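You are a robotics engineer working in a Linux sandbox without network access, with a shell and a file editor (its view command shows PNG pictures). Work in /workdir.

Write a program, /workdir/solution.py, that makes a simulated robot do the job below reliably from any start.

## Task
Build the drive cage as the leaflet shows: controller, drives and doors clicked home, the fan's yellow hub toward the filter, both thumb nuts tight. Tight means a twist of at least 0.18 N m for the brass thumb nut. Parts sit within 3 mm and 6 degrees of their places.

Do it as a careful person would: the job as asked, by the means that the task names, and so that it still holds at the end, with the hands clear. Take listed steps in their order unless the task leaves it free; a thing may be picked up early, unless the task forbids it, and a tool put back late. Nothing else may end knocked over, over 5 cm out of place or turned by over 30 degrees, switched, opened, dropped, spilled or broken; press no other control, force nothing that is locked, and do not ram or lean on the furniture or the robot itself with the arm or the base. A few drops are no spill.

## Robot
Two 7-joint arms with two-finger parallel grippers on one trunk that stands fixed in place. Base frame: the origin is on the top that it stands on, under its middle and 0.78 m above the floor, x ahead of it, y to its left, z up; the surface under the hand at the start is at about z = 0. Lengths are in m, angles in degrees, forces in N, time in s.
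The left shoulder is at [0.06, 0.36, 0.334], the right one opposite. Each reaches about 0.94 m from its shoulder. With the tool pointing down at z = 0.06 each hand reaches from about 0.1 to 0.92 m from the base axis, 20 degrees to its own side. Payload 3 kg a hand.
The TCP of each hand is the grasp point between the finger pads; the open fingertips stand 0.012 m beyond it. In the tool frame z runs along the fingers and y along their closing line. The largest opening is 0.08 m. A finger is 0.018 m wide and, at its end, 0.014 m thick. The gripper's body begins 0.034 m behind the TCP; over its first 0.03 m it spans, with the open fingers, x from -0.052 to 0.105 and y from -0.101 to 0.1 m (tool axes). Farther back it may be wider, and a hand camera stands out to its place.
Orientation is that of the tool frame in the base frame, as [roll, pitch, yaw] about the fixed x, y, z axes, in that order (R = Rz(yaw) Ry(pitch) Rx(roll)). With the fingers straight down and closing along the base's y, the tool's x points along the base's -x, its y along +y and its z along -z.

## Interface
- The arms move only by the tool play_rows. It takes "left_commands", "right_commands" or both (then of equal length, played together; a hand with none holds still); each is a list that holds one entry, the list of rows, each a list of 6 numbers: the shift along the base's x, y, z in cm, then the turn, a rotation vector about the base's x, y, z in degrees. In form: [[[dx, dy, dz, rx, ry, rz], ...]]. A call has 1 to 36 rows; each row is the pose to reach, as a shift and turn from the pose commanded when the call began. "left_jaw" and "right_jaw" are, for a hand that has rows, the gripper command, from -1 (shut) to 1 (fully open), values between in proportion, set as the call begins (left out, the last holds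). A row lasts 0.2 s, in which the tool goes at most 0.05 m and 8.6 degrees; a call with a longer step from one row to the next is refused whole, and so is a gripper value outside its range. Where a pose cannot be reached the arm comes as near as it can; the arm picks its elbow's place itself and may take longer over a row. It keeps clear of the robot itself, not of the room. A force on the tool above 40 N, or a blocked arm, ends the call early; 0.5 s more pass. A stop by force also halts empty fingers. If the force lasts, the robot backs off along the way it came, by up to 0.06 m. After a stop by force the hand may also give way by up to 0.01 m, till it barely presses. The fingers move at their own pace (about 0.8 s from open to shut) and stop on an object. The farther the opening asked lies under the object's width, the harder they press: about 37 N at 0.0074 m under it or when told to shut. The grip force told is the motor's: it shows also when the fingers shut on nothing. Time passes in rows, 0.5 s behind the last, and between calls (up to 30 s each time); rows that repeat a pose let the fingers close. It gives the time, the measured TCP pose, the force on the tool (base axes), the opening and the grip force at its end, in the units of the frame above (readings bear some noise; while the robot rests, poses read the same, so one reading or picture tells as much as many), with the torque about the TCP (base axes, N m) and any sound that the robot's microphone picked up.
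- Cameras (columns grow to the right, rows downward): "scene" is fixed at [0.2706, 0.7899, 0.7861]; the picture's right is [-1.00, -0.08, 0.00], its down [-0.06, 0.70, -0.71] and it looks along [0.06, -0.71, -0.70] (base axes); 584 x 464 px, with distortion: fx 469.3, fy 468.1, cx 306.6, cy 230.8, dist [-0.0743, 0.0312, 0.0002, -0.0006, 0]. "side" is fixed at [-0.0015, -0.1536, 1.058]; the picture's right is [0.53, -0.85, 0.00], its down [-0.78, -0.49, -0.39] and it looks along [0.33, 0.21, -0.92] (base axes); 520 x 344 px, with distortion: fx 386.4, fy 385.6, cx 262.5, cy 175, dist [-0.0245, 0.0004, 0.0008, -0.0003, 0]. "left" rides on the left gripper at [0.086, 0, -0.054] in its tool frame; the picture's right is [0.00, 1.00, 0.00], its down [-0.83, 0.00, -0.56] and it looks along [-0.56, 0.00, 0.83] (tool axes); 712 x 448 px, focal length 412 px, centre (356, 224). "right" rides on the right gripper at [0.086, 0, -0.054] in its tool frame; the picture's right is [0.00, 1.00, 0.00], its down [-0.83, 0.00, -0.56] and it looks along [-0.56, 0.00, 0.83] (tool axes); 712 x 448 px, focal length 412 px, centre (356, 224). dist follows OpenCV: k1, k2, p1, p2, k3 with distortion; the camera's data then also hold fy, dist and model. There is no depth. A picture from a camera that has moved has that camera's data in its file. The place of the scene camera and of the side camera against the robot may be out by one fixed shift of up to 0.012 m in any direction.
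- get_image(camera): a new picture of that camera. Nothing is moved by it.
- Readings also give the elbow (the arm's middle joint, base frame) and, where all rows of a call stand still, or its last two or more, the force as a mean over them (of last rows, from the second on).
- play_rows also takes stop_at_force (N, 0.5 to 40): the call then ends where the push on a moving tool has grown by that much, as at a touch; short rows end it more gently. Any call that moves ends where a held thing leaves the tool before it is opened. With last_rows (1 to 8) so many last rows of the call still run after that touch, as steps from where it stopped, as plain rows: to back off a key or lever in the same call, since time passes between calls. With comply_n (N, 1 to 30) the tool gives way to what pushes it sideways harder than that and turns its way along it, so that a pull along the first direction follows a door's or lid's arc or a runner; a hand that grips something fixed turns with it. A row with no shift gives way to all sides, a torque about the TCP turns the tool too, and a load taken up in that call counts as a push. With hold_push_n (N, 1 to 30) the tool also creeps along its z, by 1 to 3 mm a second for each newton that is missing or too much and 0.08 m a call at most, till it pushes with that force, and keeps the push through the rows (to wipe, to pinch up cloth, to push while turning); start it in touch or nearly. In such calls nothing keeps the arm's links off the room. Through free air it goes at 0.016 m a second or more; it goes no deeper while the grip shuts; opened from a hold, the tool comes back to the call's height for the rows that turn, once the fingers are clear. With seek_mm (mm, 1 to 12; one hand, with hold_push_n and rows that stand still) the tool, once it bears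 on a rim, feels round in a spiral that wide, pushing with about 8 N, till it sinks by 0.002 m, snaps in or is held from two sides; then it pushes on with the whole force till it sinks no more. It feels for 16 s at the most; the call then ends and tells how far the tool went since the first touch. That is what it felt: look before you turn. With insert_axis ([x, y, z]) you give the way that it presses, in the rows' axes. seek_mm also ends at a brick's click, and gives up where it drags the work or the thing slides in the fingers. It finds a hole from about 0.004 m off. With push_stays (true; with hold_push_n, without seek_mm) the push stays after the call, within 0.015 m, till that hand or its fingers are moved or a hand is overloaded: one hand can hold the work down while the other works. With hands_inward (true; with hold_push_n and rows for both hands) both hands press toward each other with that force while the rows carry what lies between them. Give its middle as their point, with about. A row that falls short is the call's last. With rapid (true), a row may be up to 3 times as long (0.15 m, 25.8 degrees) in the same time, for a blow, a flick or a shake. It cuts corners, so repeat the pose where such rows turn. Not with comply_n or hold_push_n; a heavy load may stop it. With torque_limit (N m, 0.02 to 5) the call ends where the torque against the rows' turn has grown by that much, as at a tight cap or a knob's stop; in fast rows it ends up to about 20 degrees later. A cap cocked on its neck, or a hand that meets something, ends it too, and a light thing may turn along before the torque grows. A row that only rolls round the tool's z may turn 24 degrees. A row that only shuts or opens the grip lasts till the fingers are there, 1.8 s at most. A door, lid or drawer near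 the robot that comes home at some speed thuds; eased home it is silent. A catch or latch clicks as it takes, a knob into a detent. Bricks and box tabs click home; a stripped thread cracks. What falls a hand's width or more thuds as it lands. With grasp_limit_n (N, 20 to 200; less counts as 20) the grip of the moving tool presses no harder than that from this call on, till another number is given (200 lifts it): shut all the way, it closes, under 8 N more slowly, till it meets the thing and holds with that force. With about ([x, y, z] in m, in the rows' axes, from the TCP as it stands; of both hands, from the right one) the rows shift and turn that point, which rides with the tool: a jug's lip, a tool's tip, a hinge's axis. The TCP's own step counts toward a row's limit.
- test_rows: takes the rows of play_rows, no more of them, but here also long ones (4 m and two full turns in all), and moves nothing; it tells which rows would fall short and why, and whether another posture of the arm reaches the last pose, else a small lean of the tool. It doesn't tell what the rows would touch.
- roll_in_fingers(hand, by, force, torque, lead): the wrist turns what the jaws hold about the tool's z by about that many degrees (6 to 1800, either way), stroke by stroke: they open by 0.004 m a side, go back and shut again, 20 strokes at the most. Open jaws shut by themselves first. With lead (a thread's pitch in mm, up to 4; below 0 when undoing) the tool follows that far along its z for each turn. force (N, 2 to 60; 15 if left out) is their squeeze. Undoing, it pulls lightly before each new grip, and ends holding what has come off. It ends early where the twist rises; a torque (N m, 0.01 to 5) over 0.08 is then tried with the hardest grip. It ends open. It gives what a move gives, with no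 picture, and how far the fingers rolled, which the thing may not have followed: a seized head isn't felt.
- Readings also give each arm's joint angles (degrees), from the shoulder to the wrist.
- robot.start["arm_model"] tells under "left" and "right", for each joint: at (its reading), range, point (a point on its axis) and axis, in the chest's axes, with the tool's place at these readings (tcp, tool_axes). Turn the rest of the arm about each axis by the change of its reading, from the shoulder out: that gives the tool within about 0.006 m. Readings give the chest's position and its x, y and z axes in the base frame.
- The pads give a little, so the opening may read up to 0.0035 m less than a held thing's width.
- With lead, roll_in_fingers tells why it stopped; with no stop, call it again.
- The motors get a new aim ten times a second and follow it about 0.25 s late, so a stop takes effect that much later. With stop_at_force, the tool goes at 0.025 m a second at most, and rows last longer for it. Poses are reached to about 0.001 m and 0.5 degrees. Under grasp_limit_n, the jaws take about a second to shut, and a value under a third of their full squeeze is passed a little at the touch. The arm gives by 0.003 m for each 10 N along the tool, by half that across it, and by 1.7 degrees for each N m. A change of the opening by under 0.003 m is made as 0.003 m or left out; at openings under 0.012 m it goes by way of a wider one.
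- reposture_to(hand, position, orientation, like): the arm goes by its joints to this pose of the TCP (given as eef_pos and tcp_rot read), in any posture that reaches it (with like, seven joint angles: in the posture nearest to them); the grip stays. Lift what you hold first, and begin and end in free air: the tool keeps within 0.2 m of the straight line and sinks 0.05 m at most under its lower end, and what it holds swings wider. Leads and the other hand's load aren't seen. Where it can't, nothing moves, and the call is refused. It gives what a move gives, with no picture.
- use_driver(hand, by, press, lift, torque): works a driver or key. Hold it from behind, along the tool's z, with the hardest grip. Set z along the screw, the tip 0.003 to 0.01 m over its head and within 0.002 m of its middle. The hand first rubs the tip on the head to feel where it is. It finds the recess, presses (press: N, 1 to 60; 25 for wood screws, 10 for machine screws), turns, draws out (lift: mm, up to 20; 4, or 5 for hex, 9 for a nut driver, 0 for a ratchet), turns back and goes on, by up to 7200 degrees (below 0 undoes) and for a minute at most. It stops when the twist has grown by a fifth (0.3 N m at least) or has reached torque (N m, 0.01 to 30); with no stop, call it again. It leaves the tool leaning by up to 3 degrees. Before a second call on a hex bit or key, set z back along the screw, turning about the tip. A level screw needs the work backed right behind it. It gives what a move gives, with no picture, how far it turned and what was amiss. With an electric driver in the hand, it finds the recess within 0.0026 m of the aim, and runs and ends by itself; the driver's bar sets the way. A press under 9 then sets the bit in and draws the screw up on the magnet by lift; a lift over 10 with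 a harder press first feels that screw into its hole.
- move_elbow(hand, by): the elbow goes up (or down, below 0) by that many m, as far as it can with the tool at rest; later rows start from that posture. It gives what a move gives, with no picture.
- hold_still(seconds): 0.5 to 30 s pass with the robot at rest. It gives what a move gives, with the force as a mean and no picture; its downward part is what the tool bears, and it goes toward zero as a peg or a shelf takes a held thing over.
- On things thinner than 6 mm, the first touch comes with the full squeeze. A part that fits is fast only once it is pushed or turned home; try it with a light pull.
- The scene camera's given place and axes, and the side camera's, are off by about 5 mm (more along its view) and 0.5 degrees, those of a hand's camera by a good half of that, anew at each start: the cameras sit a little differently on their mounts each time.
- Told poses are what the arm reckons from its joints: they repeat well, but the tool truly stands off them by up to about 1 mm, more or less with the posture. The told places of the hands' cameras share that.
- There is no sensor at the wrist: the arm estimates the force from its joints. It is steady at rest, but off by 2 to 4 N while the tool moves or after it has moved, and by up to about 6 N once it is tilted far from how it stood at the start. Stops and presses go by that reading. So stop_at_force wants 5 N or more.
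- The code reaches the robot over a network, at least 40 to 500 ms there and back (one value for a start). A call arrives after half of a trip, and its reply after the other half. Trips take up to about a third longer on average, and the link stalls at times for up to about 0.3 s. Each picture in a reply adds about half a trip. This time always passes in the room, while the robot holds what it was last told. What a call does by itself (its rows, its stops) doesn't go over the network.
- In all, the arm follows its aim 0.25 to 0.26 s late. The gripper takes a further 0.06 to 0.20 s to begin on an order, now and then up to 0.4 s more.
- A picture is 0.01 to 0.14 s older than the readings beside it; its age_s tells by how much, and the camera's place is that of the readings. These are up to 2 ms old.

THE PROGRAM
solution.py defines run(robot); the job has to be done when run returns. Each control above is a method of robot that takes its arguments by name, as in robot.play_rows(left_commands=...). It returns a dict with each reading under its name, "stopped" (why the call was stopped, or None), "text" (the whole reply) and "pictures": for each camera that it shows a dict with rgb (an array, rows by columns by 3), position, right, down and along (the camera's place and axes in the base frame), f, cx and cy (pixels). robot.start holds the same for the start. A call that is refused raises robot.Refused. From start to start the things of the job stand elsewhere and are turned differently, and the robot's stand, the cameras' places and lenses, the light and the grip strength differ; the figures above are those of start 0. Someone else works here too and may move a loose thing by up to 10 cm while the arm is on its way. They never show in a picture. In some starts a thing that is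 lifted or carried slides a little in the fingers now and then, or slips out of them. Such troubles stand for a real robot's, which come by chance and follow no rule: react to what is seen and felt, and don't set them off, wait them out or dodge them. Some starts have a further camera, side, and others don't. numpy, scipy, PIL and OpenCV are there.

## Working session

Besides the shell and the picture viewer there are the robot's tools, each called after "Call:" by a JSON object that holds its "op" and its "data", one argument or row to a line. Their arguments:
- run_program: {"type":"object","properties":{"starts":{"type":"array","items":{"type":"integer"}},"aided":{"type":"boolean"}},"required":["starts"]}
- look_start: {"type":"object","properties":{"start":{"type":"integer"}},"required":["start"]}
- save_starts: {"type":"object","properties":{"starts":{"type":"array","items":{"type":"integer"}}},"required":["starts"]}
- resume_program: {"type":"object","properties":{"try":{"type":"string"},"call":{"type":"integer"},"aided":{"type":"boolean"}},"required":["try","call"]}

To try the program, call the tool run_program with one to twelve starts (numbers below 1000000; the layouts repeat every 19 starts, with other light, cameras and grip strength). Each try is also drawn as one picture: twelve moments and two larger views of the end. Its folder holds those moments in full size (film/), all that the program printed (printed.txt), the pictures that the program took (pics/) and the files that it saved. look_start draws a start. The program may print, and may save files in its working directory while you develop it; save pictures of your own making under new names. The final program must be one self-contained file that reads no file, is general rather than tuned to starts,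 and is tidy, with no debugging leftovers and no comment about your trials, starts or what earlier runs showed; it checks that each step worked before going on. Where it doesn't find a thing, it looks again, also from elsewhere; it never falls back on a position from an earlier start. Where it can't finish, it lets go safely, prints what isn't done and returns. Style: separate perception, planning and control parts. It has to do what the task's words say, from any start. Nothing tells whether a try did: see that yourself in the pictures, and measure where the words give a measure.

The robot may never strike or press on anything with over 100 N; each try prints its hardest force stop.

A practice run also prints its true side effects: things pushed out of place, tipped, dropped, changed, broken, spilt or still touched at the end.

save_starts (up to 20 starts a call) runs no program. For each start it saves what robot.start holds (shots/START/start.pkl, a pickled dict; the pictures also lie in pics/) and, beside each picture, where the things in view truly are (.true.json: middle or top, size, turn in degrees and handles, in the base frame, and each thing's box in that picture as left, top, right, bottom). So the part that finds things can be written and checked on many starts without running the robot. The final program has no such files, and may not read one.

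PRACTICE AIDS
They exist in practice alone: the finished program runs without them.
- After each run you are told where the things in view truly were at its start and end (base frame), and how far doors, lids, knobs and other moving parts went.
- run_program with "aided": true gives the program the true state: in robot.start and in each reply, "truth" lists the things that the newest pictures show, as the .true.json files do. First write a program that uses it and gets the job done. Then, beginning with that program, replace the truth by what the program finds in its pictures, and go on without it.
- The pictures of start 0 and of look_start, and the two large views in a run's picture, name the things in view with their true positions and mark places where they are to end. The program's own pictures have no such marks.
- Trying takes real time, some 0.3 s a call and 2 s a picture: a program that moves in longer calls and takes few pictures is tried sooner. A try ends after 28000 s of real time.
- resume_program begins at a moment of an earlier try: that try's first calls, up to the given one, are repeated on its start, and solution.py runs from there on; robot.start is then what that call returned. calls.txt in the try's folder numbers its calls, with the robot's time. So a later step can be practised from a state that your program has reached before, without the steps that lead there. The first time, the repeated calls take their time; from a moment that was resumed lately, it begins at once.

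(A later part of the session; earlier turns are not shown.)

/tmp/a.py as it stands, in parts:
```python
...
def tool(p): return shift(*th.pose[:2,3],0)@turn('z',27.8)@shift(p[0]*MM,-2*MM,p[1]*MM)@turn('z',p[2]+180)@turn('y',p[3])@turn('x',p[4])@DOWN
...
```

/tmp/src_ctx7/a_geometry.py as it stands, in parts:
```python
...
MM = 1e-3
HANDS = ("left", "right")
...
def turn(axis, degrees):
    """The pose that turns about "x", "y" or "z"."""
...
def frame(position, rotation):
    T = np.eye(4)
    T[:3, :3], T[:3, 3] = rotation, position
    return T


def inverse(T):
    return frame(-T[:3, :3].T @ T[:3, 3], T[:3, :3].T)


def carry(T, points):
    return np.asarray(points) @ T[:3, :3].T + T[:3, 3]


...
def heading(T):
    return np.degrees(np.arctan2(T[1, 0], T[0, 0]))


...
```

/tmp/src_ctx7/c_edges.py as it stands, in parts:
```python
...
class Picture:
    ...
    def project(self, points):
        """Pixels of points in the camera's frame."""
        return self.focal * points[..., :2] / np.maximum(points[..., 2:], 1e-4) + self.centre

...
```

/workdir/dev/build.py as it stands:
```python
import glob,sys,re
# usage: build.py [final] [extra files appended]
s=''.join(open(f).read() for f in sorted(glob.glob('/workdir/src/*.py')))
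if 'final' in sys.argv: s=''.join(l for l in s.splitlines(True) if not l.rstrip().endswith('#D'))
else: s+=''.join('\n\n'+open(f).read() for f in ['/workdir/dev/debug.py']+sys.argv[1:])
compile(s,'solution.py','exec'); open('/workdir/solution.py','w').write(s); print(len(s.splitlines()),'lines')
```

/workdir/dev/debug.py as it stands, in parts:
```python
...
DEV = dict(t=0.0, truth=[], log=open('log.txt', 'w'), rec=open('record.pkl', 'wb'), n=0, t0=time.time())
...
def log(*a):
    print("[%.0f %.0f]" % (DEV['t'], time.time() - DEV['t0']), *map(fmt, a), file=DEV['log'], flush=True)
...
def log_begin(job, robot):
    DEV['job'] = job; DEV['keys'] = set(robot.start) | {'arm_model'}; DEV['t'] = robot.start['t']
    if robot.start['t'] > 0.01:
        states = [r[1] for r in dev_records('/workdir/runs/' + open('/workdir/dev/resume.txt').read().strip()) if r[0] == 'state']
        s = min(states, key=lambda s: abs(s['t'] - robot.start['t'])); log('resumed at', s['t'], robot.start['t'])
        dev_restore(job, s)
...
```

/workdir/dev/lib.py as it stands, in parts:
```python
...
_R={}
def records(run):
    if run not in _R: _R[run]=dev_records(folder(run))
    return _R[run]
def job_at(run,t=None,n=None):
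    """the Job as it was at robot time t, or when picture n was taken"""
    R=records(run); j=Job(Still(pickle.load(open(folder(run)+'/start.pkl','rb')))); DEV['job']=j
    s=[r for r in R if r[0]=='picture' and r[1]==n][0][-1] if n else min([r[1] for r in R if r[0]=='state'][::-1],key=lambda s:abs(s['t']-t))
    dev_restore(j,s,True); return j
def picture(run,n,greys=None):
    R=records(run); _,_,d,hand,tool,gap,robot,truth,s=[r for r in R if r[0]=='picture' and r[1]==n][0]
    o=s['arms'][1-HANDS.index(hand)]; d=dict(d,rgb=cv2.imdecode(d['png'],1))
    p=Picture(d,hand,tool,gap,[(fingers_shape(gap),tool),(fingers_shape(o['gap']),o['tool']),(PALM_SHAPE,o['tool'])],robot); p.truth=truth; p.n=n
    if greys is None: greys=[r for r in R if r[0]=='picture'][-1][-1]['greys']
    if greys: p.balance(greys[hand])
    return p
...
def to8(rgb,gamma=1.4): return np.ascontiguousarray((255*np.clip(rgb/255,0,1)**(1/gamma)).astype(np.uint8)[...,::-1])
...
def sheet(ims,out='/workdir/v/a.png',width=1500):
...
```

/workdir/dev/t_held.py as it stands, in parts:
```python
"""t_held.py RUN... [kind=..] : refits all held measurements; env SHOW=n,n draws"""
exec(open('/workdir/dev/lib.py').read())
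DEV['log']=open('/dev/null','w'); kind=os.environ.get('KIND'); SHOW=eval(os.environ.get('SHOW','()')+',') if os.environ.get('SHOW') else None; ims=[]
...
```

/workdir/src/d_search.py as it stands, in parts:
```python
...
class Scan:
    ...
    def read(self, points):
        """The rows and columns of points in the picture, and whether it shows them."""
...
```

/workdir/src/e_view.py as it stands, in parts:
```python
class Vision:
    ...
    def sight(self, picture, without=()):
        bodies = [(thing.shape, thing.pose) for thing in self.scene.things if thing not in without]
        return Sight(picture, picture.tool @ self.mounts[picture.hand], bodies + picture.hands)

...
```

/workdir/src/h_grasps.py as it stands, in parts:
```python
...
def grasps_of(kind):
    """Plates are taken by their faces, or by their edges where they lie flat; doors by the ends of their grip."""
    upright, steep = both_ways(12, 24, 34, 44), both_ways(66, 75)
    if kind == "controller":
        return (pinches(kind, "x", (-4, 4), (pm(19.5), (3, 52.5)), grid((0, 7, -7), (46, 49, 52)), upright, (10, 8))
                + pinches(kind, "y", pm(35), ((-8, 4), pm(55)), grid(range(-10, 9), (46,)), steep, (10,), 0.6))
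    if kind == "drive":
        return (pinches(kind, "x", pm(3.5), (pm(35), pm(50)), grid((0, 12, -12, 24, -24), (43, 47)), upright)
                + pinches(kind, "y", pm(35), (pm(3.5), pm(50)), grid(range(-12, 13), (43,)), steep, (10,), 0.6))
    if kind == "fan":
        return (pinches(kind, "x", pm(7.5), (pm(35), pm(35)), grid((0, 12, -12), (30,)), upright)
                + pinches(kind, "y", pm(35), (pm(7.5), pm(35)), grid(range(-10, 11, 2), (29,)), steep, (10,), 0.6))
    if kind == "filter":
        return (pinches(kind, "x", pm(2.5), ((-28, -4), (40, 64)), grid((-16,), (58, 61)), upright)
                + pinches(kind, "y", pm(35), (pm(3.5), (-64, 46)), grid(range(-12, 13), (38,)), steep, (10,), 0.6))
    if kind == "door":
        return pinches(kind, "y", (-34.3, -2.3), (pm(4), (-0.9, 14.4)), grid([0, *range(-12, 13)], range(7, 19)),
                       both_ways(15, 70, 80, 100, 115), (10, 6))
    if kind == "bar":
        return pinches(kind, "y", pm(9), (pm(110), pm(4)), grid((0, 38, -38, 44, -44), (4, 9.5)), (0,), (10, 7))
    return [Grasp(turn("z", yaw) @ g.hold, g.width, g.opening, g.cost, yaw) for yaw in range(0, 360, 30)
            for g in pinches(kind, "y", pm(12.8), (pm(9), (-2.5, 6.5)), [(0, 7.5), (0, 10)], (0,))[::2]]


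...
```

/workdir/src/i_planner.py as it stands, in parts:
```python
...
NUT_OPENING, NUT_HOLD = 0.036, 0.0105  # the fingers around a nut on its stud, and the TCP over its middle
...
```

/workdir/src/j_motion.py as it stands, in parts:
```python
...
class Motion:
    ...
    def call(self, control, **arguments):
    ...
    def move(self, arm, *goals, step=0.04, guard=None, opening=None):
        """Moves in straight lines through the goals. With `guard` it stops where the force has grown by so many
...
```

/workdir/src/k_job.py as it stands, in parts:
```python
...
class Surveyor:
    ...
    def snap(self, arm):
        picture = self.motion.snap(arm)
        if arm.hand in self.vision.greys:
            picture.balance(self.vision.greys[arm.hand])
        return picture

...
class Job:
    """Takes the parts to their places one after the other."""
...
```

View /workdir/v/a.png

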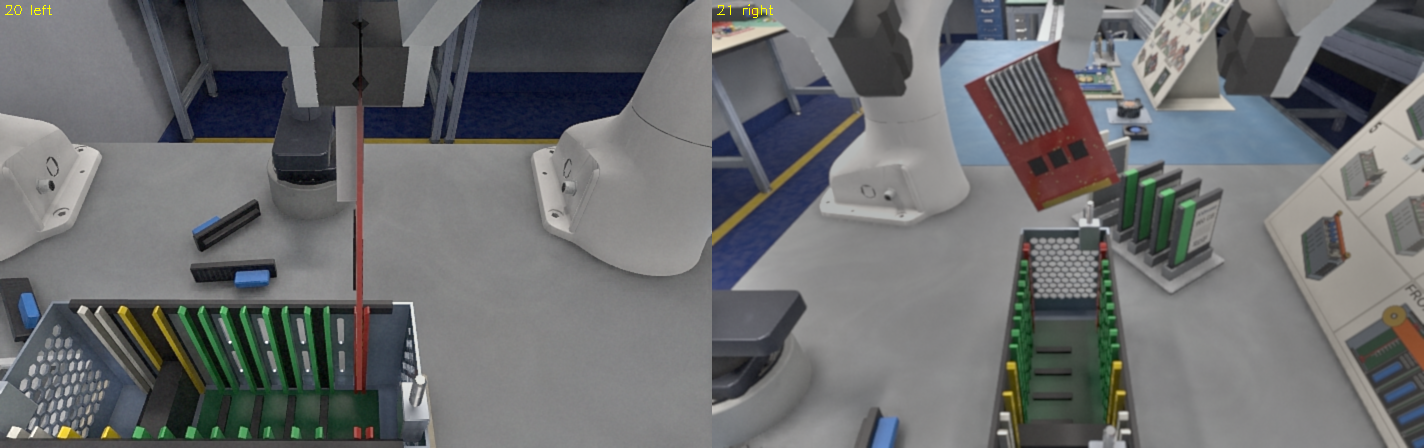

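```bash
cd /workdir && cat > /tmp/t2.py <<'EOF'
exec(open('/workdir/dev/lib.py').read())
ims=[]; have=set()
def rect(p,sight,pose,x,s=3):
    y,z=np.meshgrid(np.arange(-45,45,1/s),np.arange(72,-72,-1/s)); X=carry(pose,np.stack([np.full(y.shape,x),y,z],-1)*MM)
    u=p.project(carry(inverse(sight.camera),X)).astype(np.float32); im=cv2.remap(to8(p.rgb,1.6),u[...,0],u[...,1],cv2.INTER_CUBIC)
    for v in range(-70,71,10): cv2.line(im,(0,(72-v)*s),(8,(72-v)*s),(0,255,255)); cv2.putText(im,str(v),(9,(72-v)*s+4),0,.35,(0,255,255))
    for v in range(-40,41,10): cv2.line(im,((v+45)*s,0),((v+45)*s,8),(0,255,255)); cv2.putText(im,str(v),((v+45)*s-8,18),0,.35,(0,255,255))
    return im
for d in sorted(glob.glob('/workdir/runs/028*')+glob.glob('/workdir/runs/032*')+glob.glob('/workdir/runs/027*')):
    run=os.path.basename(d); R=records(run)
    for i,r in enumerate(R):
        if r[0]!='picture': continue
        s=r[-1]; o=s['arms'][1-HANDS.index(r[3])]
        if o['load'] is None: continue
        kind,pose=s['things'][o['load']][:2]
        nxt=[q for q in R[i+1:] if q[0]=='state']
        if kind not in ('drive','controller','filter') or (kind,r[3]) in have or not nxt or nxt[0][1]['arms'][1-HANDS.index(r[3])]['load'] is None: continue
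        pose=nxt[0][1]['things'][o['load']][1]
        have.add((kind,r[3])); p=picture(run,r[1]); j=job_at(run,n=r[1]); sg=j.vision.sight(p)
        side=np.sign(carry(inverse(pose),sg.camera[:3,3])[0])
        im=rect(p,sg,pose,{'drive':3.5*side,'controller':-3.2,'filter':2.5*side}[kind]); cv2.putText(im,'%s %+d'%(kind,side),(90,425),0,.5,(0,255,255)); ims.append(im)
    _R.clear()
sheet(ims,width=1650)
EOF
OMP_NUM_THREADS=1 python3 /tmp/t2.py
```

```text
(no output)
```

View /workdir/v/a.png

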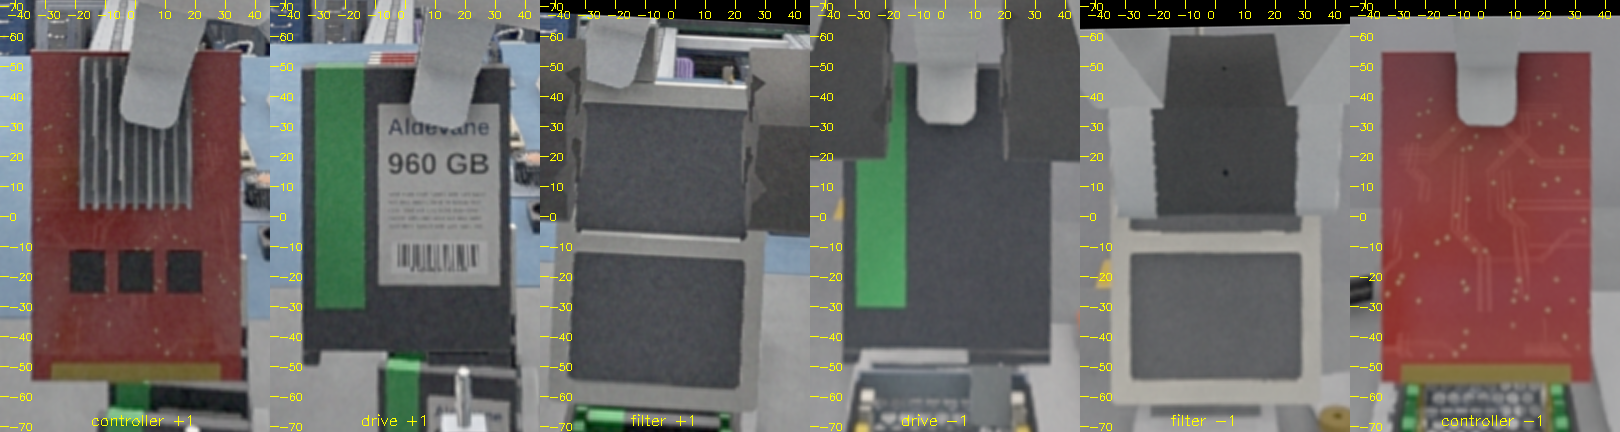

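```bash
cd /workdir && sed -n 60,273p src/a_geometry.py
```

```text
def twist(step):
    """The pose for a shift and a rotation vector (radians)."""
    return frame(step[:3], cv2.Rodrigues(np.array(step[3:6], float))[0])


def rotation_vector(R):
    return Rotation.from_matrix(R).as_rotvec()


def gap_between(A, B):
    """How far two poses are apart: metres and degrees."""
    cosine = (np.trace(A[:3, :3].T @ B[:3, :3]) - 1) / 2
    return np.linalg.norm(A[:3, 3] - B[:3, 3]), np.degrees(np.arccos(np.clip(cosine, -1, 1)))


def blend(A, B, shares):
    """Poses on the straight way from A to B."""
    spin = rotation_vector(B[:3, :3] @ A[:3, :3].T)
    return [frame(A[:3, 3] + s * (B[:3, 3] - A[:3, 3]), cv2.Rodrigues(s * spin)[0] @ A[:3, :3])
            for s in shares]


def swivelled(T, degrees, about=None):
    """A pose turned about the vertical through a point, or through its own origin."""
    pivot = shift(*(T[:3, 3] if about is None else about))
    return pivot @ turn("z", degrees) @ inverse(pivot) @ T


def tilt_of(T):
    return np.degrees(np.arccos(np.clip(T[2, 2], -1, 1)))


def heading(T):
    return np.degrees(np.arctan2(T[1, 0], T[0, 0]))


class Solid:
    """A convex body of one colour. `bevel` is the radius of its edges; `plain` edges are not fitted."""

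    def __init__(self, corners_mm, colour, bevel=0.0, plain=False):
        self.corners = np.array(corners_mm, float) * MM
        self.colour, self.bevel, self.plain = colour, bevel * MM, plain
        hull = ConvexHull(self.corners)
        planes = np.unique(np.round(hull.equations, 7) + 0.0, axis=0)
        self.normals, self.offsets = planes[:, :3], -planes[:, 3]
        self.centre = (self.corners.min(0) + self.corners.max(0)) / 2
        self.radius = np.linalg.norm(self.corners - self.centre, axis=1).max()
        on = np.abs(self.corners @ self.normals.T - self.offsets) < 1e-6
        self.edges = []
        for a, b in itertools.combinations(range(len(planes)), 2):
            ends = self.corners[on[:, a] & on[:, b]]
            if len(ends) == 2:
                self.edges.append((ends[0], ends[1], a, b))


def box(xs, ys, zs, colour, **more):
    return Solid(list(itertools.product(xs, ys, zs)), colour, **more)


def prism(outline, axis, span, colour, **more):
    """An outline in the two other axes, drawn out along axis 0, 1 or 2."""
    return Solid([np.insert(np.array(p, float), axis, w) for p in outline for w in span], colour, **more)


def disc(centre, radius, axis, span, colour, sides=16, **more):
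    angles = np.arange(sides) * 2 * np.pi / sides
    reach = radius * 2 / (1 + np.cos(np.pi / sides))
    return prism(np.array(centre) + reach * np.c_[np.cos(angles), np.sin(angles)], axis, span, colour, **more)


def pm(half):
    return -half, half


def clipped(a, b, corner):
    """The outline of a rectangle with half sides a and b and cut corners."""
    return [(s * (a - c), t * (b - corner + c)) for s in (-1, 1) for t in (-1, 1) for c in (0, corner)]


class Shape:
    """A rigid thing made of solids, with points along its edges for fitting it to pictures."""

    def __init__(self, solids, spacing=1.5):
        self.solids = solids
        self.corners = np.vstack([s.corners for s in solids])
        self.centre = (self.corners.min(0) + self.corners.max(0)) / 2
        self.radius = np.linalg.norm(self.corners - self.centre, axis=1).max()
        rows = []
        for index, solid in enumerate(solids):
            for start, end, a, b in ([] if solid.plain else solid.edges):
                length = np.linalg.norm(end - start)
                usable = length - 2 * solid.bevel
                if usable < 0.6 * MM:
                    continue
                count = max(1, int(usable / (spacing * MM)))
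                for share in (solid.bevel + usable * (np.arange(count) + 0.5) / count) / length:
                    rows.append(np.r_[start + share * (end - start), (end - start) / length,
                                      solid.normals[a], solid.normals[b], solid.bevel, index, a, b])
        rows = np.array(rows).reshape(-1, 16)
        self.points, self.tangents = rows[:, 0:3], rows[:, 3:6]
        self.side_a, self.side_b = rows[:, 6:9], rows[:, 9:12]
        self.bevels, self.owners, self.faces = rows[:, 12], rows[:, 13].astype(int), rows[:, 14:].astype(int)

    def cast(self, origin, rays):
        """For unit rays from one point: distance, solid (-1 for none) and normal of the first hit."""
        depth, which, normal = np.full(len(rays), np.inf), np.full(len(rays), -1), np.zeros((len(rays), 3))
        for index, solid in enumerate(self.solids):
            to_centre = solid.centre - origin
            near = np.flatnonzero(to_centre @ to_centre - (rays @ to_centre) ** 2 <= solid.radius ** 2)
            if not len(near):
                continue
            slope = rays[near] @ solid.normals.T
            slope[slope == 0] = 1e-12
            reach = (solid.offsets - solid.normals @ origin) / slope
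            entries = np.where(slope < 0, reach, -np.inf)
            face, entry = entries.argmax(1), entries.max(1)
            hit = (entry < np.where(slope > 0, reach, np.inf).min(1)) & (entry > 0) & (entry < depth[near])
            depth[near[hit]], which[near[hit]], normal[near[hit]] = entry[hit], index, solid.normals[face[hit]]
        return depth, which, normal


class Boxes:
    """A set of rounded boxes. Each has a core (its centre, its axes as columns, its half sides) and a skin."""

    def __init__(self, centres, axes, halves, skins):
        self.centres, self.axes = centres.reshape(-1, 3), axes.reshape(-1, 3, 3)
        self.halves, self.skins = halves.reshape(-1, 3), skins

    def __len__(self):
        return len(self.skins)

    def __add__(self, other):
        return Boxes(np.concatenate([self.centres, other.centres]), np.concatenate([self.axes, other.axes]),
                     np.concatenate([self.halves, other.halves]), np.concatenate([self.skins, other.skins]))

    @classmethod
    def spanning(cls, *spans_mm, rounding=0.0):
        """Upright boxes, each given by its three ranges, with edges of that radius."""
        spans = np.array(spans_mm, float).reshape(-1, 3, 2) * MM
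        return cls(spans.mean(2), np.tile(np.eye(3), (len(spans), 1, 1)), np.ptp(spans, axis=2) / 2 - rounding * MM,
                   np.full(len(spans), rounding * MM))

    @classmethod
    def dots(cls, points):
        return cls.spanning(*np.stack([points, points], -1) / MM)

    @classmethod
    def around(cls, shape):
        return cls.spanning(*[np.c_[s.corners.min(0), s.corners.max(0)] / MM for s in shape.solids])

    def grown(self, margin_mm):
        return Boxes(self.centres, self.axes, self.halves, self.skins + margin_mm * MM)

    def pick(self, which):
        return Boxes(self.centres[which], self.axes[which], self.halves[which], self.skins[which])

    def at(self, poses):
        """The set placed at one pose, or one copy at each of many."""
        poses = np.reshape(poses, (-1, 4, 4))
        centres = np.einsum("nab,mb->nma", poses[:, :3, :3], self.centres) + poses[:, None, :3, 3]
        return Boxes(centres, poses[:, None, :3, :3] @ self.axes, np.tile(self.halves, (len(poses), 1)),
                     np.tile(self.skins, len(poses)))

    def corners(self):
        signs, outer = np.array(list(itertools.product((-1, 1), repeat=3))), self.halves + self.skins[:, None]
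        return self.centres[:, None] + (signs * outer[:, None]) @ self.axes.transpose(0, 2, 1)

    def bounds(self):
        """The lowest and the highest x, y and z of each box."""
        reach = np.einsum("nab,nb->na", np.abs(self.axes), self.halves) + self.skins[:, None]
        return self.centres - reach, self.centres + reach

    def bottom(self):
        return self.bounds()[0][:, 2].min()

    def nearest(self, points):
        """For each box the point of its core that is nearest to its own one of the points."""
        local = np.clip(np.einsum("na,nab->nb", points - self.centres, self.axes), -self.halves, self.halves)
        return self.centres + np.einsum("nab,nb->na", self.axes, local)

    def clearances(self, other, far=0.03):
        """For each box the gap to the nearest of `other`: at most `far`, and below zero where they overlap."""
        (low, high), (other_low, other_high) = self.bounds(), other.bounds()
        close = np.ones((len(self), len(other)), bool)
        for axis in range(3):
            close &= (low[:, axis, None] - far < other_high[:, axis]) & (high[:, axis, None] + far > other_low[:, axis])
        pairs, result = np.argwhere(close), np.full(len(self), far, float)
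        for first in range(0, len(pairs), 5000):
            i, j = pairs[first:first + 5000].T
            np.minimum.at(result, i, self.pick(i).gaps_to(other.pick(j)))
        return result

    def gaps_to(self, other):
        """The gap between each box and its own one of the other set, by separating axes."""
        own = self.centres
        for _ in range(3):
            across = other.nearest(own)
            own = self.nearest(across)
        a, b = self.axes.transpose(0, 2, 1), other.axes.transpose(0, 2, 1)
        normals = unit(np.concatenate([a, b, np.cross(a[:, :, None], b[:, None]).reshape(-1, 9, 3),
                                       (across - own)[:, None]], 1))
        gaps = (np.abs(normals @ (other.centres - self.centres)[..., None])
                - np.abs(normals @ self.axes) @ self.halves[..., None]
                - np.abs(normals @ other.axes) @ other.halves[..., None])[..., 0]
        return np.where(np.sum(normals ** 2, 2) > 0.5, gaps, -1).max(1) - self.skins - other.skins

    def clearance(self, other, far=0.03):
        return self.clearances(other, far).min(initial=far)

    def clears(self, other, margin=0.0):
        return self.clearance(other, far=max(margin, 0.0) + 1e-6) > margin


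NO_BOXES = Boxes.spanning()
```

```bash
cd /workdir && cat src/c_edges.py | sed -n 1,185p
```

```text
# ======================================================================================
# Perception
# ======================================================================================

def table_colour(rgb):
    """The raw colour of the grey that fills most of a picture."""
    pixels = np.asarray(rgb, float)[::4, ::4].reshape(-1, 3)
    level = pixels.mean(1)
    neutral = pixels[(np.ptp(pixels, axis=1) < 0.3 * level) & (level > 0.6 * np.median(level))]
    return np.median(neutral if len(neutral) > 200 else pixels, axis=0)


class Picture:
    """A hand camera's picture, with the pose and opening of the hand that took it. `hands` are the bodies
    (shape, pose) of both hands at that time, and `robot` the corners of all boxes of the robot that hide the view."""

    def __init__(self, data, hand, tool, gap, hands=(), robot=()):
        self.hand, self.tool, self.gap, self.hands, self.robot = hand, tool, gap, list(hands), list(robot)
        self.focal, self.centre = data["f"], np.array([data["cx"], data["cy"]]) - 0.5
        self.rgb = cv2.GaussianBlur(np.asarray(data["rgb"], np.float32), (0, 0), 0.6)
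        self.size = np.array(self.rgb.shape[1::-1])

    def balance(self, grey):
        """Makes `grey`, the table's colour in this camera, show as TABLE_GREY, and evens out the arms' shadows."""
        rgb = self.rgb * np.float32(TABLE_GREY / grey)
        small = cv2.resize(rgb, None, fx=1 / 8, fy=1 / 8, interpolation=cv2.INTER_AREA)
        level = small.mean(2)
        plain = ((np.ptp(small, axis=2) < 0.12 * level) & (level > 55) & (level < 165)).astype(np.float32)
        light, share = (cv2.GaussianBlur(w, (0, 0), 5) + 0.05 for w in (plain * level / TABLE_GREY, plain))
        self.rgb = rgb / cv2.resize(light / share, rgb.shape[1::-1])[..., None]

    def project(self, points):
        """Pixels of points in the camera's frame."""
        return self.focal * points[..., :2] / np.maximum(points[..., 2:], 1e-4) + self.centre

    def rays(self, pixels):
        flat = (np.asarray(pixels, float) - self.centre) / self.focal
        return unit(np.concatenate([flat, np.ones(flat.shape[:-1] + (1,))], -1))

    def shows(self, pixels, border=0):
        return np.all((pixels >= border) & (pixels <= self.size - 1 - border), axis=-1)


class Sight:
    """A picture with its camera's pose, the way up and the other bodies (shape, pose), all in one frame."""

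    def __init__(self, picture, camera, others=(), up=(0.0, 0.0, 1.0)):
        self.picture, self.camera, self.others, self.up = picture, camera, list(others), np.array(up)

    def render(self, bodies, pixels):
        """Distance, body, solid and expected colour at each pixel; what hits no body shows the table."""
        rays = self.picture.rays(pixels) @ self.camera[:3, :3].T
        depth, body, solid = np.full(len(rays), np.inf), np.full(len(rays), -1), np.full(len(rays), -1)
        colour = np.full((len(rays), 3), TABLE_GREY)
        for index, (shape, pose) in enumerate(bodies):
            origin, local = carry(inverse(pose), self.camera[:3, 3]), rays @ pose[:3, :3]
            to_centre = shape.centre - origin
            near = np.flatnonzero(to_centre @ to_centre - np.maximum(local @ to_centre, 0) ** 2 <= shape.radius ** 2)
            if not len(near):
                continue
            distance, which, normal = shape.cast(origin, local[near])
            hit = distance < depth[near]
            upward = normal[hit] @ (self.up @ pose[:3, :3])
            palette = np.array([COLOURS[s.colour] for s in shape.solids], float)
            colour[near[hit]] = palette[which[hit]] * (0.5 + 0.5 * np.clip(upward, -0.2, 1))[:, None]
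            depth[near[hit]], body[near[hit]], solid[near[hit]] = distance[hit], index, which[hit]
        return depth, body, solid, colour


class Outline:
    """The edges of a shape that should show in a sight, each with the step in colour to look for."""

    LEAST_STEP = 26.0

    def __init__(self, shape, pose, sight):
        self.sight = sight
        picture, to_camera = sight.picture, inverse(sight.camera) @ pose
        eye = inverse(to_camera)[:3, 3]
        view = unit(shape.points - eye)
        facing_a, facing_b = (np.sum(side * view, 1) < 0 for side in (shape.side_a, shape.side_b))
        outward = unit(np.cross(shape.tangents, view))
        outward *= np.sign(np.sum(outward * (shape.side_a + shape.side_b), 1))[:, None]
        rounding = shape.bevels[:, None] * (outward - shape.side_a - shape.side_b)
        contour = facing_a != facing_b
        points = shape.points + np.where(contour[:, None], rounding, 0)
        local = carry(to_camera, points)
        ids = np.flatnonzero((contour | (facing_a & facing_b & (shape.bevels < 0.4 * MM))) & (local[:, 2] > 0.02)
                             & (np.abs(np.sum(view * shape.tangents, 1)) < 0.97)
                             & picture.shows(picture.project(local), 4))
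        sharp = carry(to_camera, shape.points[ids])
        pixels = picture.project(sharp)
        along = unit(picture.project(sharp + 1e-4 * shape.tangents[ids] @ to_camera[:3, :3].T) - pixels)
        across = along[:, ::-1] * [1, -1]
        depth, body, solid, colour = (
            a.reshape((4, len(ids)) + a.shape[1:]) for a in sight.render(
                [(shape, pose)] + sight.others, np.vstack([pixels + k * across for k in (-1.6, -0.05, 0.05, 1.6)])))
        distance = np.linalg.norm(sharp, axis=1)
        own = (body == 0) & (solid == shape.owners[ids]) & (np.abs(depth - distance) < 2 * MM)
        hidden = ((body != 0) & (depth < distance - 2 * MM)).any(0)
        step = colour[3] - colour[0]
        strength = np.linalg.norm(step, axis=1)
        keep = (own[1] | own[2]) & ~hidden & (strength > self.LEAST_STEP) & (
            np.sum((colour[2] - colour[1]) * step, 1) > 0.5 * strength ** 2)
        self.ids, self.points, self.across = ids[keep], points[ids[keep]], across[keep]
        self.direction, self.strength = unit(step[keep]).astype(np.float32), strength[keep]
        self.colours = np.array([s.colour for s in shape.solids])[shape.owners[self.ids]]
        edges = shape.owners[self.ids] * 10000 + shape.faces[self.ids] @ [100, 1]
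        _, edge, counts = np.unique(edges, return_inverse=True, return_counts=True)
        self.share = 1 / np.maximum(1, counts[edge] / 4)  # points of one edge share its errors
        self.found = self.weight = None

    def pixels(self, pose):
        return self.sight.picture.project(carry(inverse(self.sight.camera) @ pose, self.points))

    def search(self, pose, radius):
        """Finds each edge point in the picture, within `radius` pixels across the edge."""
        pixels = self.pixels(pose)
        self.found, self.weight = pixels, np.zeros(len(pixels))
        if not len(pixels):
            return
        offsets = np.arange(-radius - 1.5, radius + 1.51, 0.5)
        line = pixels[:, None] + offsets[:, None] * self.across[:, None]
        profile = 0
        for k in (-1.5, 0, 1.5):
            at = (line + k * self.across[:, None, ::-1] * [1, -1]).astype(np.float32)
            profile = profile + cv2.remap(self.sight.picture.rgb, at[..., 0], at[..., 1], cv2.INTER_CUBIC,
                                          borderMode=cv2.BORDER_REPLICATE) / 3
        level = np.einsum("nsc,nc->ns", profile, self.direction)
        slope = level[:, 4:] - level[:, :-4]
        left, middle, right = slope[:, :-2], slope[:, 1:-1], slope[:, 2:]
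        places = offsets[3:-3]
        merit = np.minimum(middle / self.strength[:, None], 0.6) * np.exp(-0.5 * (places / radius) ** 2)
        merit[(middle < left) | (middle <= right) | (middle < 7)] = 0
        rows, best = np.arange(len(pixels)), merit.argmax(1)
        a, b, c = left[rows, best], middle[rows, best], right[rows, best]
        offset = places[best] + 0.25 * np.clip((c - a) / np.maximum(2 * b - a - c, 1e-6), -1, 1)
        self.found = pixels + offset[:, None] * self.across
        self.weight = np.where(merit[rows, best] > 0, np.clip(b / 30, 0, 1) ** 2, 0)

    def misses(self, pose):
        return np.sum((self.found - self.pixels(pose)) * self.across, 1)

    def equations(self, pose, scale):
        """Misses in pixels, their robust weights, the points, and how a shift of a point changes its miss."""
        world, camera = carry(pose, self.points), self.sight.camera
        local = carry(inverse(camera), world)
        depth = np.maximum(local[:, 2:], 1e-3)
        pull = np.c_[self.across, -np.sum(self.across * local[:, :2], 1) / depth[:, 0]] * self.sight.picture.focal / depth
        miss = self.misses(pose)
        weight = self.weight * self.share / (1 + (miss / scale) ** 2) ** 2 / max(0.5, scale / 2) ** 2
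        return miss, weight, world, pull @ camera[:3, :3].T

    def matched(self, pose, within=1.2):
        return (self.weight > 0) & (np.abs(self.misses(pose)) < within)


class Fit:
    """A fitted pose, the number of edge points that the pictures bear out, and their share: each colour counts."""

    def __init__(self, pose, outlines):
        self.pose, self.outlines = pose, outlines
        matched = np.concatenate([o.matched(pose) for o in outlines])
        colours = np.concatenate([o.colours for o in outlines])
        weights = np.minimum(1, np.concatenate([o.strength for o in outlines]) / 80) ** 2
        totals = np.array([(weights * (colours == c)).sum() for c in np.unique(colours)])
        shares = np.array([(weights * matched * (colours == c)).sum() for c in np.unique(colours)]) / totals
        self.count = int(matched.sum())
        self.support = float(np.average(shares, weights=np.sqrt(totals))) if len(totals) else 0.0


def fit_pose(shape, pose, sights, slack, radii=(6, 3, 2), axes=np.eye(3)):
    """Fits a pose to the sights' edges. `slack` is how far it may be off: three shifts in mm and three turns
    in degrees, along `axes`."""
    prior, both = pose, np.kron(np.eye(2), axes)
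    stiffness = both @ np.diag(1 / np.r_[np.array(slack[:3]) * MM, np.radians(slack[3:])] ** 2) @ both.T
    outlines = []
    for radius in radii:
        outlines = [Outline(shape, pose, sight) for sight in sights]
        for outline in outlines:
            outline.search(pose, radius)
        for scale in (radius, radius / 2, radius / 2, radius / 2.5):
            information = stiffness.copy()
            drive = stiffness @ np.r_[prior[:3, 3] - pose[:3, 3], rotation_vector(prior[:3, :3] @ pose[:3, :3].T)]
```

```bash
cd /workdir && cat dev/rs.sh dev/ed.py; cat > /tmp/x_nut.py <<'EOF'
def real_run(robot):
    job = Job(robot); log_begin(job, robot); m = job.motion; arm = job.arms[1]
    arm.aim = frame(arm.tool[:3, 3], (arm.aim @ turn("z", heading(inverse(arm.aim) @ arm.tool)))[:3, :3])
    log('q', arm.q, arm.gap)
    for limit, step, n in ((0.25, 1.0, 30), (0.25, 3.0, 12), (0.4, 1.0, 20), (1.0, 1.0, 20)):
        m.move(arm, arm.aim, opening=0.0); r = DEV['reply']; log('shut', arm.gap / MM, r['right_grasp_force'], r['right_torque'], arm.force)
        before = arm.tool
        r = m.call("play_rows", right_commands=[[[0, 0, 0, 0, 0, -step * (i + 1)] for i in range(n)]], torque_limit=limit)
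        log('limit', limit, step, r['stopped'], r['right_torque'], inverse(before) @ arm.tool)
        r = m.call("hold_still", seconds=1.0); log('still', r['right_torque'])
        arm.aim = frame(arm.tool[:3, 3], (arm.aim @ turn("z", heading(inverse(arm.aim) @ arm.tool)))[:3, :3])
        m.move(arm, arm.aim, opening=NUT_OPENING); log('open', DEV['reply']['right_torque'])
        p = job.surveyor.snap(arm); log([t for t in DEV['truth'] if 'nut' in t['name']])
EOF
dev/rs.sh 032_start4 1336 /tmp/x_nut.py
```

```text
#!/bin/bash
# rs.sh RUN TIME: prepare a resume; prints the calls near that time
d=$(basename /workdir/runs/$1*); echo $d > /workdir/dev/resume.txt; python3 /workdir/dev/build.py $3; echo $d; awk -v t=$2 '$2>t-3 && $2<t+3' /workdir/runs/$d/calls.txt
import glob
def _find(f,a):
    if '/' in f: return f
    hits=[x for x in sorted(glob.glob('/workdir/src/*.py')) if a in open(x).read()]
    own=[x for x in hits if x.split('/')[-1].startswith(f)]
    assert own or len(hits)==1,(f,a,hits)
    return (own or hits)[0]
def sub(f,a,b,n=1):
    f=_find(f,a); s=open(f).read(); assert a in s,(f,a); open(f,'w').write(s.replace(a,b,n))
def between(f,a,b,new):
    f=_find(f,a); s=open(f).read(); i=s.index(a); j=s.index(b,i+1) if b else len(s); open(f,'w').write(s[:i]+new+s[j:])
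2646 lines
032_start4
585 1335.9 s roll_in_fingers
```

Call:
{"op": "resume_program", "data": {
  "try": "032_start4",
  "call": 585,
  "aided": true
}}

```text
start 4: the program ran to its end; ended at 1367 s after 20 calls; force stops 1, the hardest at 40 N; side effects: none; picture: runs/033_start4/film.png
truly, at the start (base frame, m): cage fan middle [0.28, -0.354, 0.043], turned -89.0 degrees; dust filter middle [0.337, 0.36, 0.072], turned -54.0 degrees; lock bar middle [0.432, -0.286, 0.019], turned -102.0 degrees; slim drive middle [0.429, 0.234, 0.058], turned -54.0 degrees; slim drive middle [0.412, 0.259, 0.058], turned -54.0 degrees; slim drive middle [0.394, 0.283, 0.058], turned -54.0 degrees; slim drive middle [0.376, 0.307, 0.058], turned -54.0 degrees; bay door middle [0.157, -0.14, 0.011], turned -51.0 degrees; bay door middle [0.163, 0.016, 0.011], turned 57.0 degrees; bay door middle [0.428, -0.037, 0.011], turned 109.0 degrees; bay door middle [0.408, -0.11, 0.011], turned -75.0 degrees; brass thumb nut middle [0.369, -0.32, 0.015], turned -160.0 degrees; brass thumb nut middle [0.198, -0.067, 0.007], turned 72.0 degrees; controller board middle [0.359, 0.331, 0.063], turned -54.0 degrees; drive cage leaflet middle [0.604, -0.077, 0.133], turned -93.0 degrees; drive rest middle [0.383, 0.297, 0.014], turned -54.0 degrees
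truly, at the end (base frame, m): dust filter middle [0.289, -0.05, 0.084], turned -90.0 degrees; lock bar middle [0.311, 0.03, 0.139], turned -90.0 degrees; slim drive middle [0.29, 0.056, 0.07], turned -90.0 degrees; slim drive middle [0.29, 0.08, 0.07], turned -90.0 degrees; slim drive middle [0.29, 0.032, 0.07], turned -90.0 degrees; slim drive middle [0.29, 0.008, 0.07], turned -90.0 degrees; bay door middle [0.29, 0.008, 0.136], turned -90.0 degrees; bay door middle [0.29, 0.056, 0.136], turned -90.0 degrees; bay door middle [0.29, 0.032, 0.136], turned -90.0 degrees; bay door middle [0.29, 0.08, 0.136], turned -90.0 degrees; brass thumb nut middle [0.312, 0.13, 0.15], turned -127.0 degrees; brass thumb nut middle [0.198, -0.067, 0.007], turned 72.0 degrees; controller board middle [0.29, 0.103, 0.075], turned -90.0 degrees; drive cage frame middle [0.29, 0.03, 0.083], turned -90.0 degrees; drive rest middle [0.383, 0.297, 0.014], turned -54.0 degrees; drive cage leaflet middle [0.604, -0.077, 0.133], turned -93.0 degrees
real time 385 s, robot 1366 s, 4 pictures
```

```bash
cd /workdir && cut -c1-330 runs/033_start4/log.txt
```

```text
[1336 368] resumed at 1335.90 1335.90
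[1336 368] q [ 20.6  20.   42.2 126.3 -20.2  40.6 -93.6] 0.04
[1338 368] shut 23.50 24.10 [-0.08, 0.04, 0.06] [ 0.5  1.2 -1.1]
[1339 369]    ! play_rows stopped in row 3 (right hand): the torque grew by the amount asked; the commanded pose is now the measured one  [-1.6  1.4 -1.7] [-0.3  0.7  0. ]
[1339 369] limit 0.25 1.00 stopped in row 3 (right hand): the torque grew by the amount asked; the commanded pose is now the measured one [-0.03, 0.04, -0.04] <0.0 0.0 0.0|0.0 -0.0 0.5>
[1340 370] still [-0.07, -0.02, 0.02]
[1342 371] open [-0.1, 0.01, 0.01]
[1342 371]     pic 1 right
[1342 371] [{'name': 'brass thumb nut', 'centre': [0.312, 0.13, 0.15], 'size': [0.026, 0.026, 0.013], 'yaw': -122.0, 'tilt': 0, 'foot_top_z': [0.143, 0.156]}, {'name': 'brass thumb nut', 'centre': [0.198, -0.067, 0.007], 'size': [0.026, 0.026, 0.013], 'yaw': 72.0, 'tilt': 0, 'foot_top_z': [0.0, 0.013]}]
[1344 372] shut 23.50 23.80 [-0.13, -0.01, 0.03] [-0.4  0.2 -0.1]
[1345 373]    ! play_rows stopped in row 2 (right hand): the torque grew by the amount asked; the commanded pose is now the measured one  [-1.7  1.4 -1.7] [-0.7  0.3  1.1]
[1345 373] limit 0.25 3.00 stopped in row 2 (right hand): the torque grew by the amount asked; the commanded pose is now the measured one [-0.17, -0.2, -0.14] <0.2 0.1 -0.0|0.0 -0.0 0.9>
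[1347 374] still [0.0, -0.11, -0.12]
[1348 375] open [-0.06, -0.12, -0.05]
[1348 375]     pic 2 right
[1348 375] [{'name': 'brass thumb nut', 'centre': [0.312, 0.13, 0.15], 'size': [0.026, 0.026, 0.013], 'yaw': -123.0, 'tilt': 0, 'foot_top_z': [0.143, 0.156]}, {'name': 'brass thumb nut', 'centre': [0.198, -0.067, 0.007], 'size': [0.026, 0.026, 0.013], 'yaw': 72.0, 'tilt': 0, 'foot_top_z': [0.0, 0.013]}]
[1350 376] shut 23.50 24.20 [-0.05, -0.13, -0.05] [-1.1 -0.6  1.2]
[1353 377]    ! play_rows stopped in row 4 (right hand): the torque grew by the amount asked; the commanded pose is now the measured one  [-1.8  1.5 -1.7] [-0.4  1.6 -0.3]
[1353 377] limit 0.40 1.00 stopped in row 4 (right hand): the torque grew by the amount asked; the commanded pose is now the measured one [-0.33, -0.02, -0.06] <0.0 0.1 -0.0|0.0 -0.0 2.9>
[1355 378] still [-0.29, 0.01, -0.07]
[1356 379] open [-0.29, -0.02, -0.06]
[1356 379]     pic 3 right
[1356 379] [{'name': 'brass thumb nut', 'centre': [0.312, 0.13, 0.15], 'size': [0.026, 0.026, 0.013], 'yaw': -124.0, 'tilt': 0, 'foot_top_z': [0.143, 0.156]}, {'name': 'brass thumb nut', 'centre': [0.198, -0.067, 0.007], 'size': [0.026, 0.026, 0.013], 'yaw': 72.0, 'tilt': 0, 'foot_top_z': [0.0, 0.013]}]
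[1358 380] shut 23.50 24.20 [-0.22, -0.02, 0.02] [-0.6  2.  -0.5]
[1363 383] limit 1.00 1.00 None [0.07, 0.03, 0.17] <0.3 0.9 0.2|0.1 -0.1 19.7>
[1365 384] still [0.01, 0.05, 0.13]
[1366 384] open [-0.06, 0.23, -0.04]
[1366 385]     pic 4 right
[1366 385] [{'name': 'brass thumb nut', 'centre': [0.312, 0.13, 0.15], 'size': [0.026, 0.026, 0.013], 'yaw': -127.0, 'tilt': 0, 'foot_top_z': [0.143, 0.156]}, {'name': 'brass thumb nut', 'centre': [0.198, -0.067, 0.007], 'size': [0.026, 0.026, 0.013], 'yaw': 72.0, 'tilt': 0, 'foot_top_z': [0.0, 0.013]}]
```

```bash
cd /workdir && cat > /tmp/x_nut.py <<'EOF'
def real_run(robot):
    job = Job(robot); log_begin(job, robot); m = job.motion; arm = job.arms[1]
    arm.aim = frame(arm.tool[:3, 3], (arm.aim @ turn("z", heading(inverse(arm.aim) @ arm.tool)))[:3, :3])
    def yaw():
        r = robot.get_image(camera='right'); return [(t['yaw'], t['centre'][2]) for t in r['truth'] if 'nut' in t['name'] and t['centre'][2] > 0.1]
    def tq():
        return np.mean([m.call("hold_still", seconds=0.5)['right_torque'][2] for _ in range(3)])
    log('open', tq(), yaw())
    r = m.call("play_rows", right_commands=[[[0] * 6] * 8], right_jaw=-1.0, grasp_limit_n=200); log('shut', arm.gap / MM, r['right_grasp_force'], tq())
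    before = arm.tool; total = 0
    for step in [2] * 3 + [5] * 4 + [15] * 2 + [-15] * 2 + [-5] * 4 + [-3] * 8 + [-5] * 6:
        n = int(np.ceil(abs(step) / 2)); total += step
        r = m.call("play_rows", right_commands=[[[0, 0, 0, 0, 0, step * (i + 1) / n] for i in range(n)]])
        log('cmd', total, 'tool', -heading(inverse(before) @ arm.tool), 'tq', r['right_torque'][2], tq(), yaw())
    m.call("play_rows", right_commands=[[[0] * 6] * 4], right_jaw=0.0); log('open', tq(), yaw())
EOF
dev/rs.sh 032_start4 1336 /tmp/x_nut.py
```

```text
2648 lines
032_start4
585 1335.9 s roll_in_fingers
```

Call:
{"op": "resume_program", "data": {
  "try": "032_start4",
  "call": 585,
  "aided": true
}}

```text
start 4: the program ran to its end; ended at 1524 s after 158 calls; force stops 0; side effects: none; picture: runs/034_start4/film.png
truly, at the start (base frame, m): cage fan middle [0.28, -0.354, 0.043], turned -89.0 degrees; dust filter middle [0.337, 0.36, 0.072], turned -54.0 degrees; lock bar middle [0.432, -0.286, 0.019], turned -102.0 degrees; slim drive middle [0.429, 0.234, 0.058], turned -54.0 degrees; slim drive middle [0.412, 0.259, 0.058], turned -54.0 degrees; slim drive middle [0.394, 0.283, 0.058], turned -54.0 degrees; slim drive middle [0.376, 0.307, 0.058], turned -54.0 degrees; bay door middle [0.157, -0.14, 0.011], turned -51.0 degrees; bay door middle [0.163, 0.016, 0.011], turned 57.0 degrees; bay door middle [0.428, -0.037, 0.011], turned 109.0 degrees; bay door middle [0.408, -0.11, 0.011], turned -75.0 degrees; brass thumb nut middle [0.369, -0.32, 0.015], turned -160.0 degrees; brass thumb nut middle [0.198, -0.067, 0.007], turned 72.0 degrees; controller board middle [0.359, 0.331, 0.063], turned -54.0 degrees; drive cage leaflet middle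 [0.604, -0.077, 0.133], turned -93.0 degrees; drive rest middle [0.383, 0.297, 0.014], turned -54.0 degrees
truly, at the end (base frame, m): cage fan middle [0.29, -0.022, 0.097], turned -90.0 degrees; dust filter middle [0.289, -0.05, 0.084], turned -90.0 degrees; lock bar middle [0.312, 0.03, 0.139], turned -90.0 degrees; slim drive middle [0.29, 0.08, 0.07], turned -90.0 degrees; slim drive middle [0.29, 0.032, 0.07], turned -90.0 degrees; bay door middle [0.29, 0.008, 0.136], turned -90.0 degrees; bay door middle [0.29, 0.056, 0.136], turned -90.0 degrees; bay door middle [0.29, 0.032, 0.136], turned -90.0 degrees; bay door middle [0.29, 0.08, 0.136], turned -90.0 degrees; brass thumb nut middle [0.312, 0.13, 0.15], turned -128.0 degrees; brass thumb nut middle [0.198, -0.067, 0.007], turned 72.0 degrees; controller board middle [0.29, 0.103, 0.075], turned -90.0 degrees; drive cage frame middle [0.29, 0.03, 0.083], turned -90.0 degrees; drive rest middle [0.383, 0.297, 0.014], turned -54.0 degrees; drive cage leaflet middle [0.604, -0.077, 0.133], turned -93.0 degrees; bay door rest middle [0.279, -0.276, 0.01], turned -89.0 degrees
real time 187 s, robot 1523 s, 0 pictures
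```

```bash
cd /workdir && cut -c1-130 runs/034_start4/log.txt
```

```text
[1336 32] resumed at 1335.90 1335.90
[1340 34] open 0.03 [(-122.0, 0.15)]
[1347 38] shut 23.50 24.00 0.03
[1352 43] cmd 2 tool 1.60 tq -0.31 -0.06 [(-121.0, 0.15)]
[1357 48] cmd 4 tool 3.60 tq -0.19 -0.05 [(-119.0, 0.15)]
[1363 53] cmd 6 tool 5.60 tq -0.20 -0.05 [(-117.0, 0.15)]
[1369 58] cmd 11 tool 10.80 tq -0.21 -0.08 [(-112.0, 0.15)]
[1374 63] cmd 16 tool 16.10 tq -0.10 -0.04 [(-107.0, 0.15)]
[1380 67] cmd 21 tool 20.90 tq -0.06 -0.05 [(-102.0, 0.15)]
[1386 71] cmd 26 tool 26.10 tq -0.06 -0.06 [(-97.0, 0.15)]
[1393 77] cmd 41 tool 41.10 tq -0.06 -0.04 [(-82.0, 0.15)]
[1400 83] cmd 56 tool 55.90 tq -0.03 -0.01 [(-67.0, 0.15)]
[1407 90] cmd 41 tool 41.00 tq -0.06 -0.10 [(-82.0, 0.15)]
[1414 96] cmd 26 tool 26.30 tq 0.08 0.06 [(-96.0, 0.15)]
[1419 100] cmd 21 tool 21.20 tq -0.07 -0.11 [(-102.0, 0.15)]
[1425 105] cmd 16 tool 16.10 tq 0.04 -0.01 [(-107.0, 0.15)]
[1431 110] cmd 11 tool 11.40 tq 0.15 0.07 [(-111.0, 0.15)]
[1437 115] cmd 6 tool 6.50 tq 0.16 0.03 [(-116.0, 0.15)]
[1442 120] cmd 3 tool 3.50 tq 0.13 -0.01 [(-118.0, 0.15)]
[1448 125] cmd 0 tool 0.40 tq 0.25 0.06 [(-121.0, 0.15)]
[1454 130] cmd -3 tool -2.20 tq 0.24 -0.00 [(-123.0, 0.15)]
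[1459 135] cmd -6 tool -5.20 tq 0.34 0.11 [(-126.0, 0.15)]
[1465 140] cmd -9 tool -8.40 tq 0.32 0.11 [(-127.0, 0.15)]
[1471 145] cmd -12 tool -11.50 tq 0.23 0.09 [(-127.0, 0.15)]
[1476 150] cmd -15 tool -14.70 tq 0.19 0.03 [(-128.0, 0.15)]
[1482 155] cmd -18 tool -17.30 tq 0.21 0.12 [(-128.0, 0.15)]
[1488 160] cmd -23 tool -22.60 tq 0.20 0.12 [(-128.0, 0.15)]
[1494 165] cmd -28 tool -27.60 tq 0.09 0.00 [(-128.0, 0.15)]
[1500 170] cmd -33 tool -32.50 tq -0.01 -0.11 [(-129.0, 0.15)]
[1505 175] cmd -38 tool -37.70 tq 0.03 -0.04 [(-129.0, 0.15)]
[1511 179] cmd -43 tool -43.00 tq -0.01 -0.04 [(-128.0, 0.15)]
[1517 184] cmd -48 tool -47.80 tq 0.01 -0.01 [(-128.0, 0.15)]
[1523 187] open 0.07 [(-128.0, 0.15)]
```

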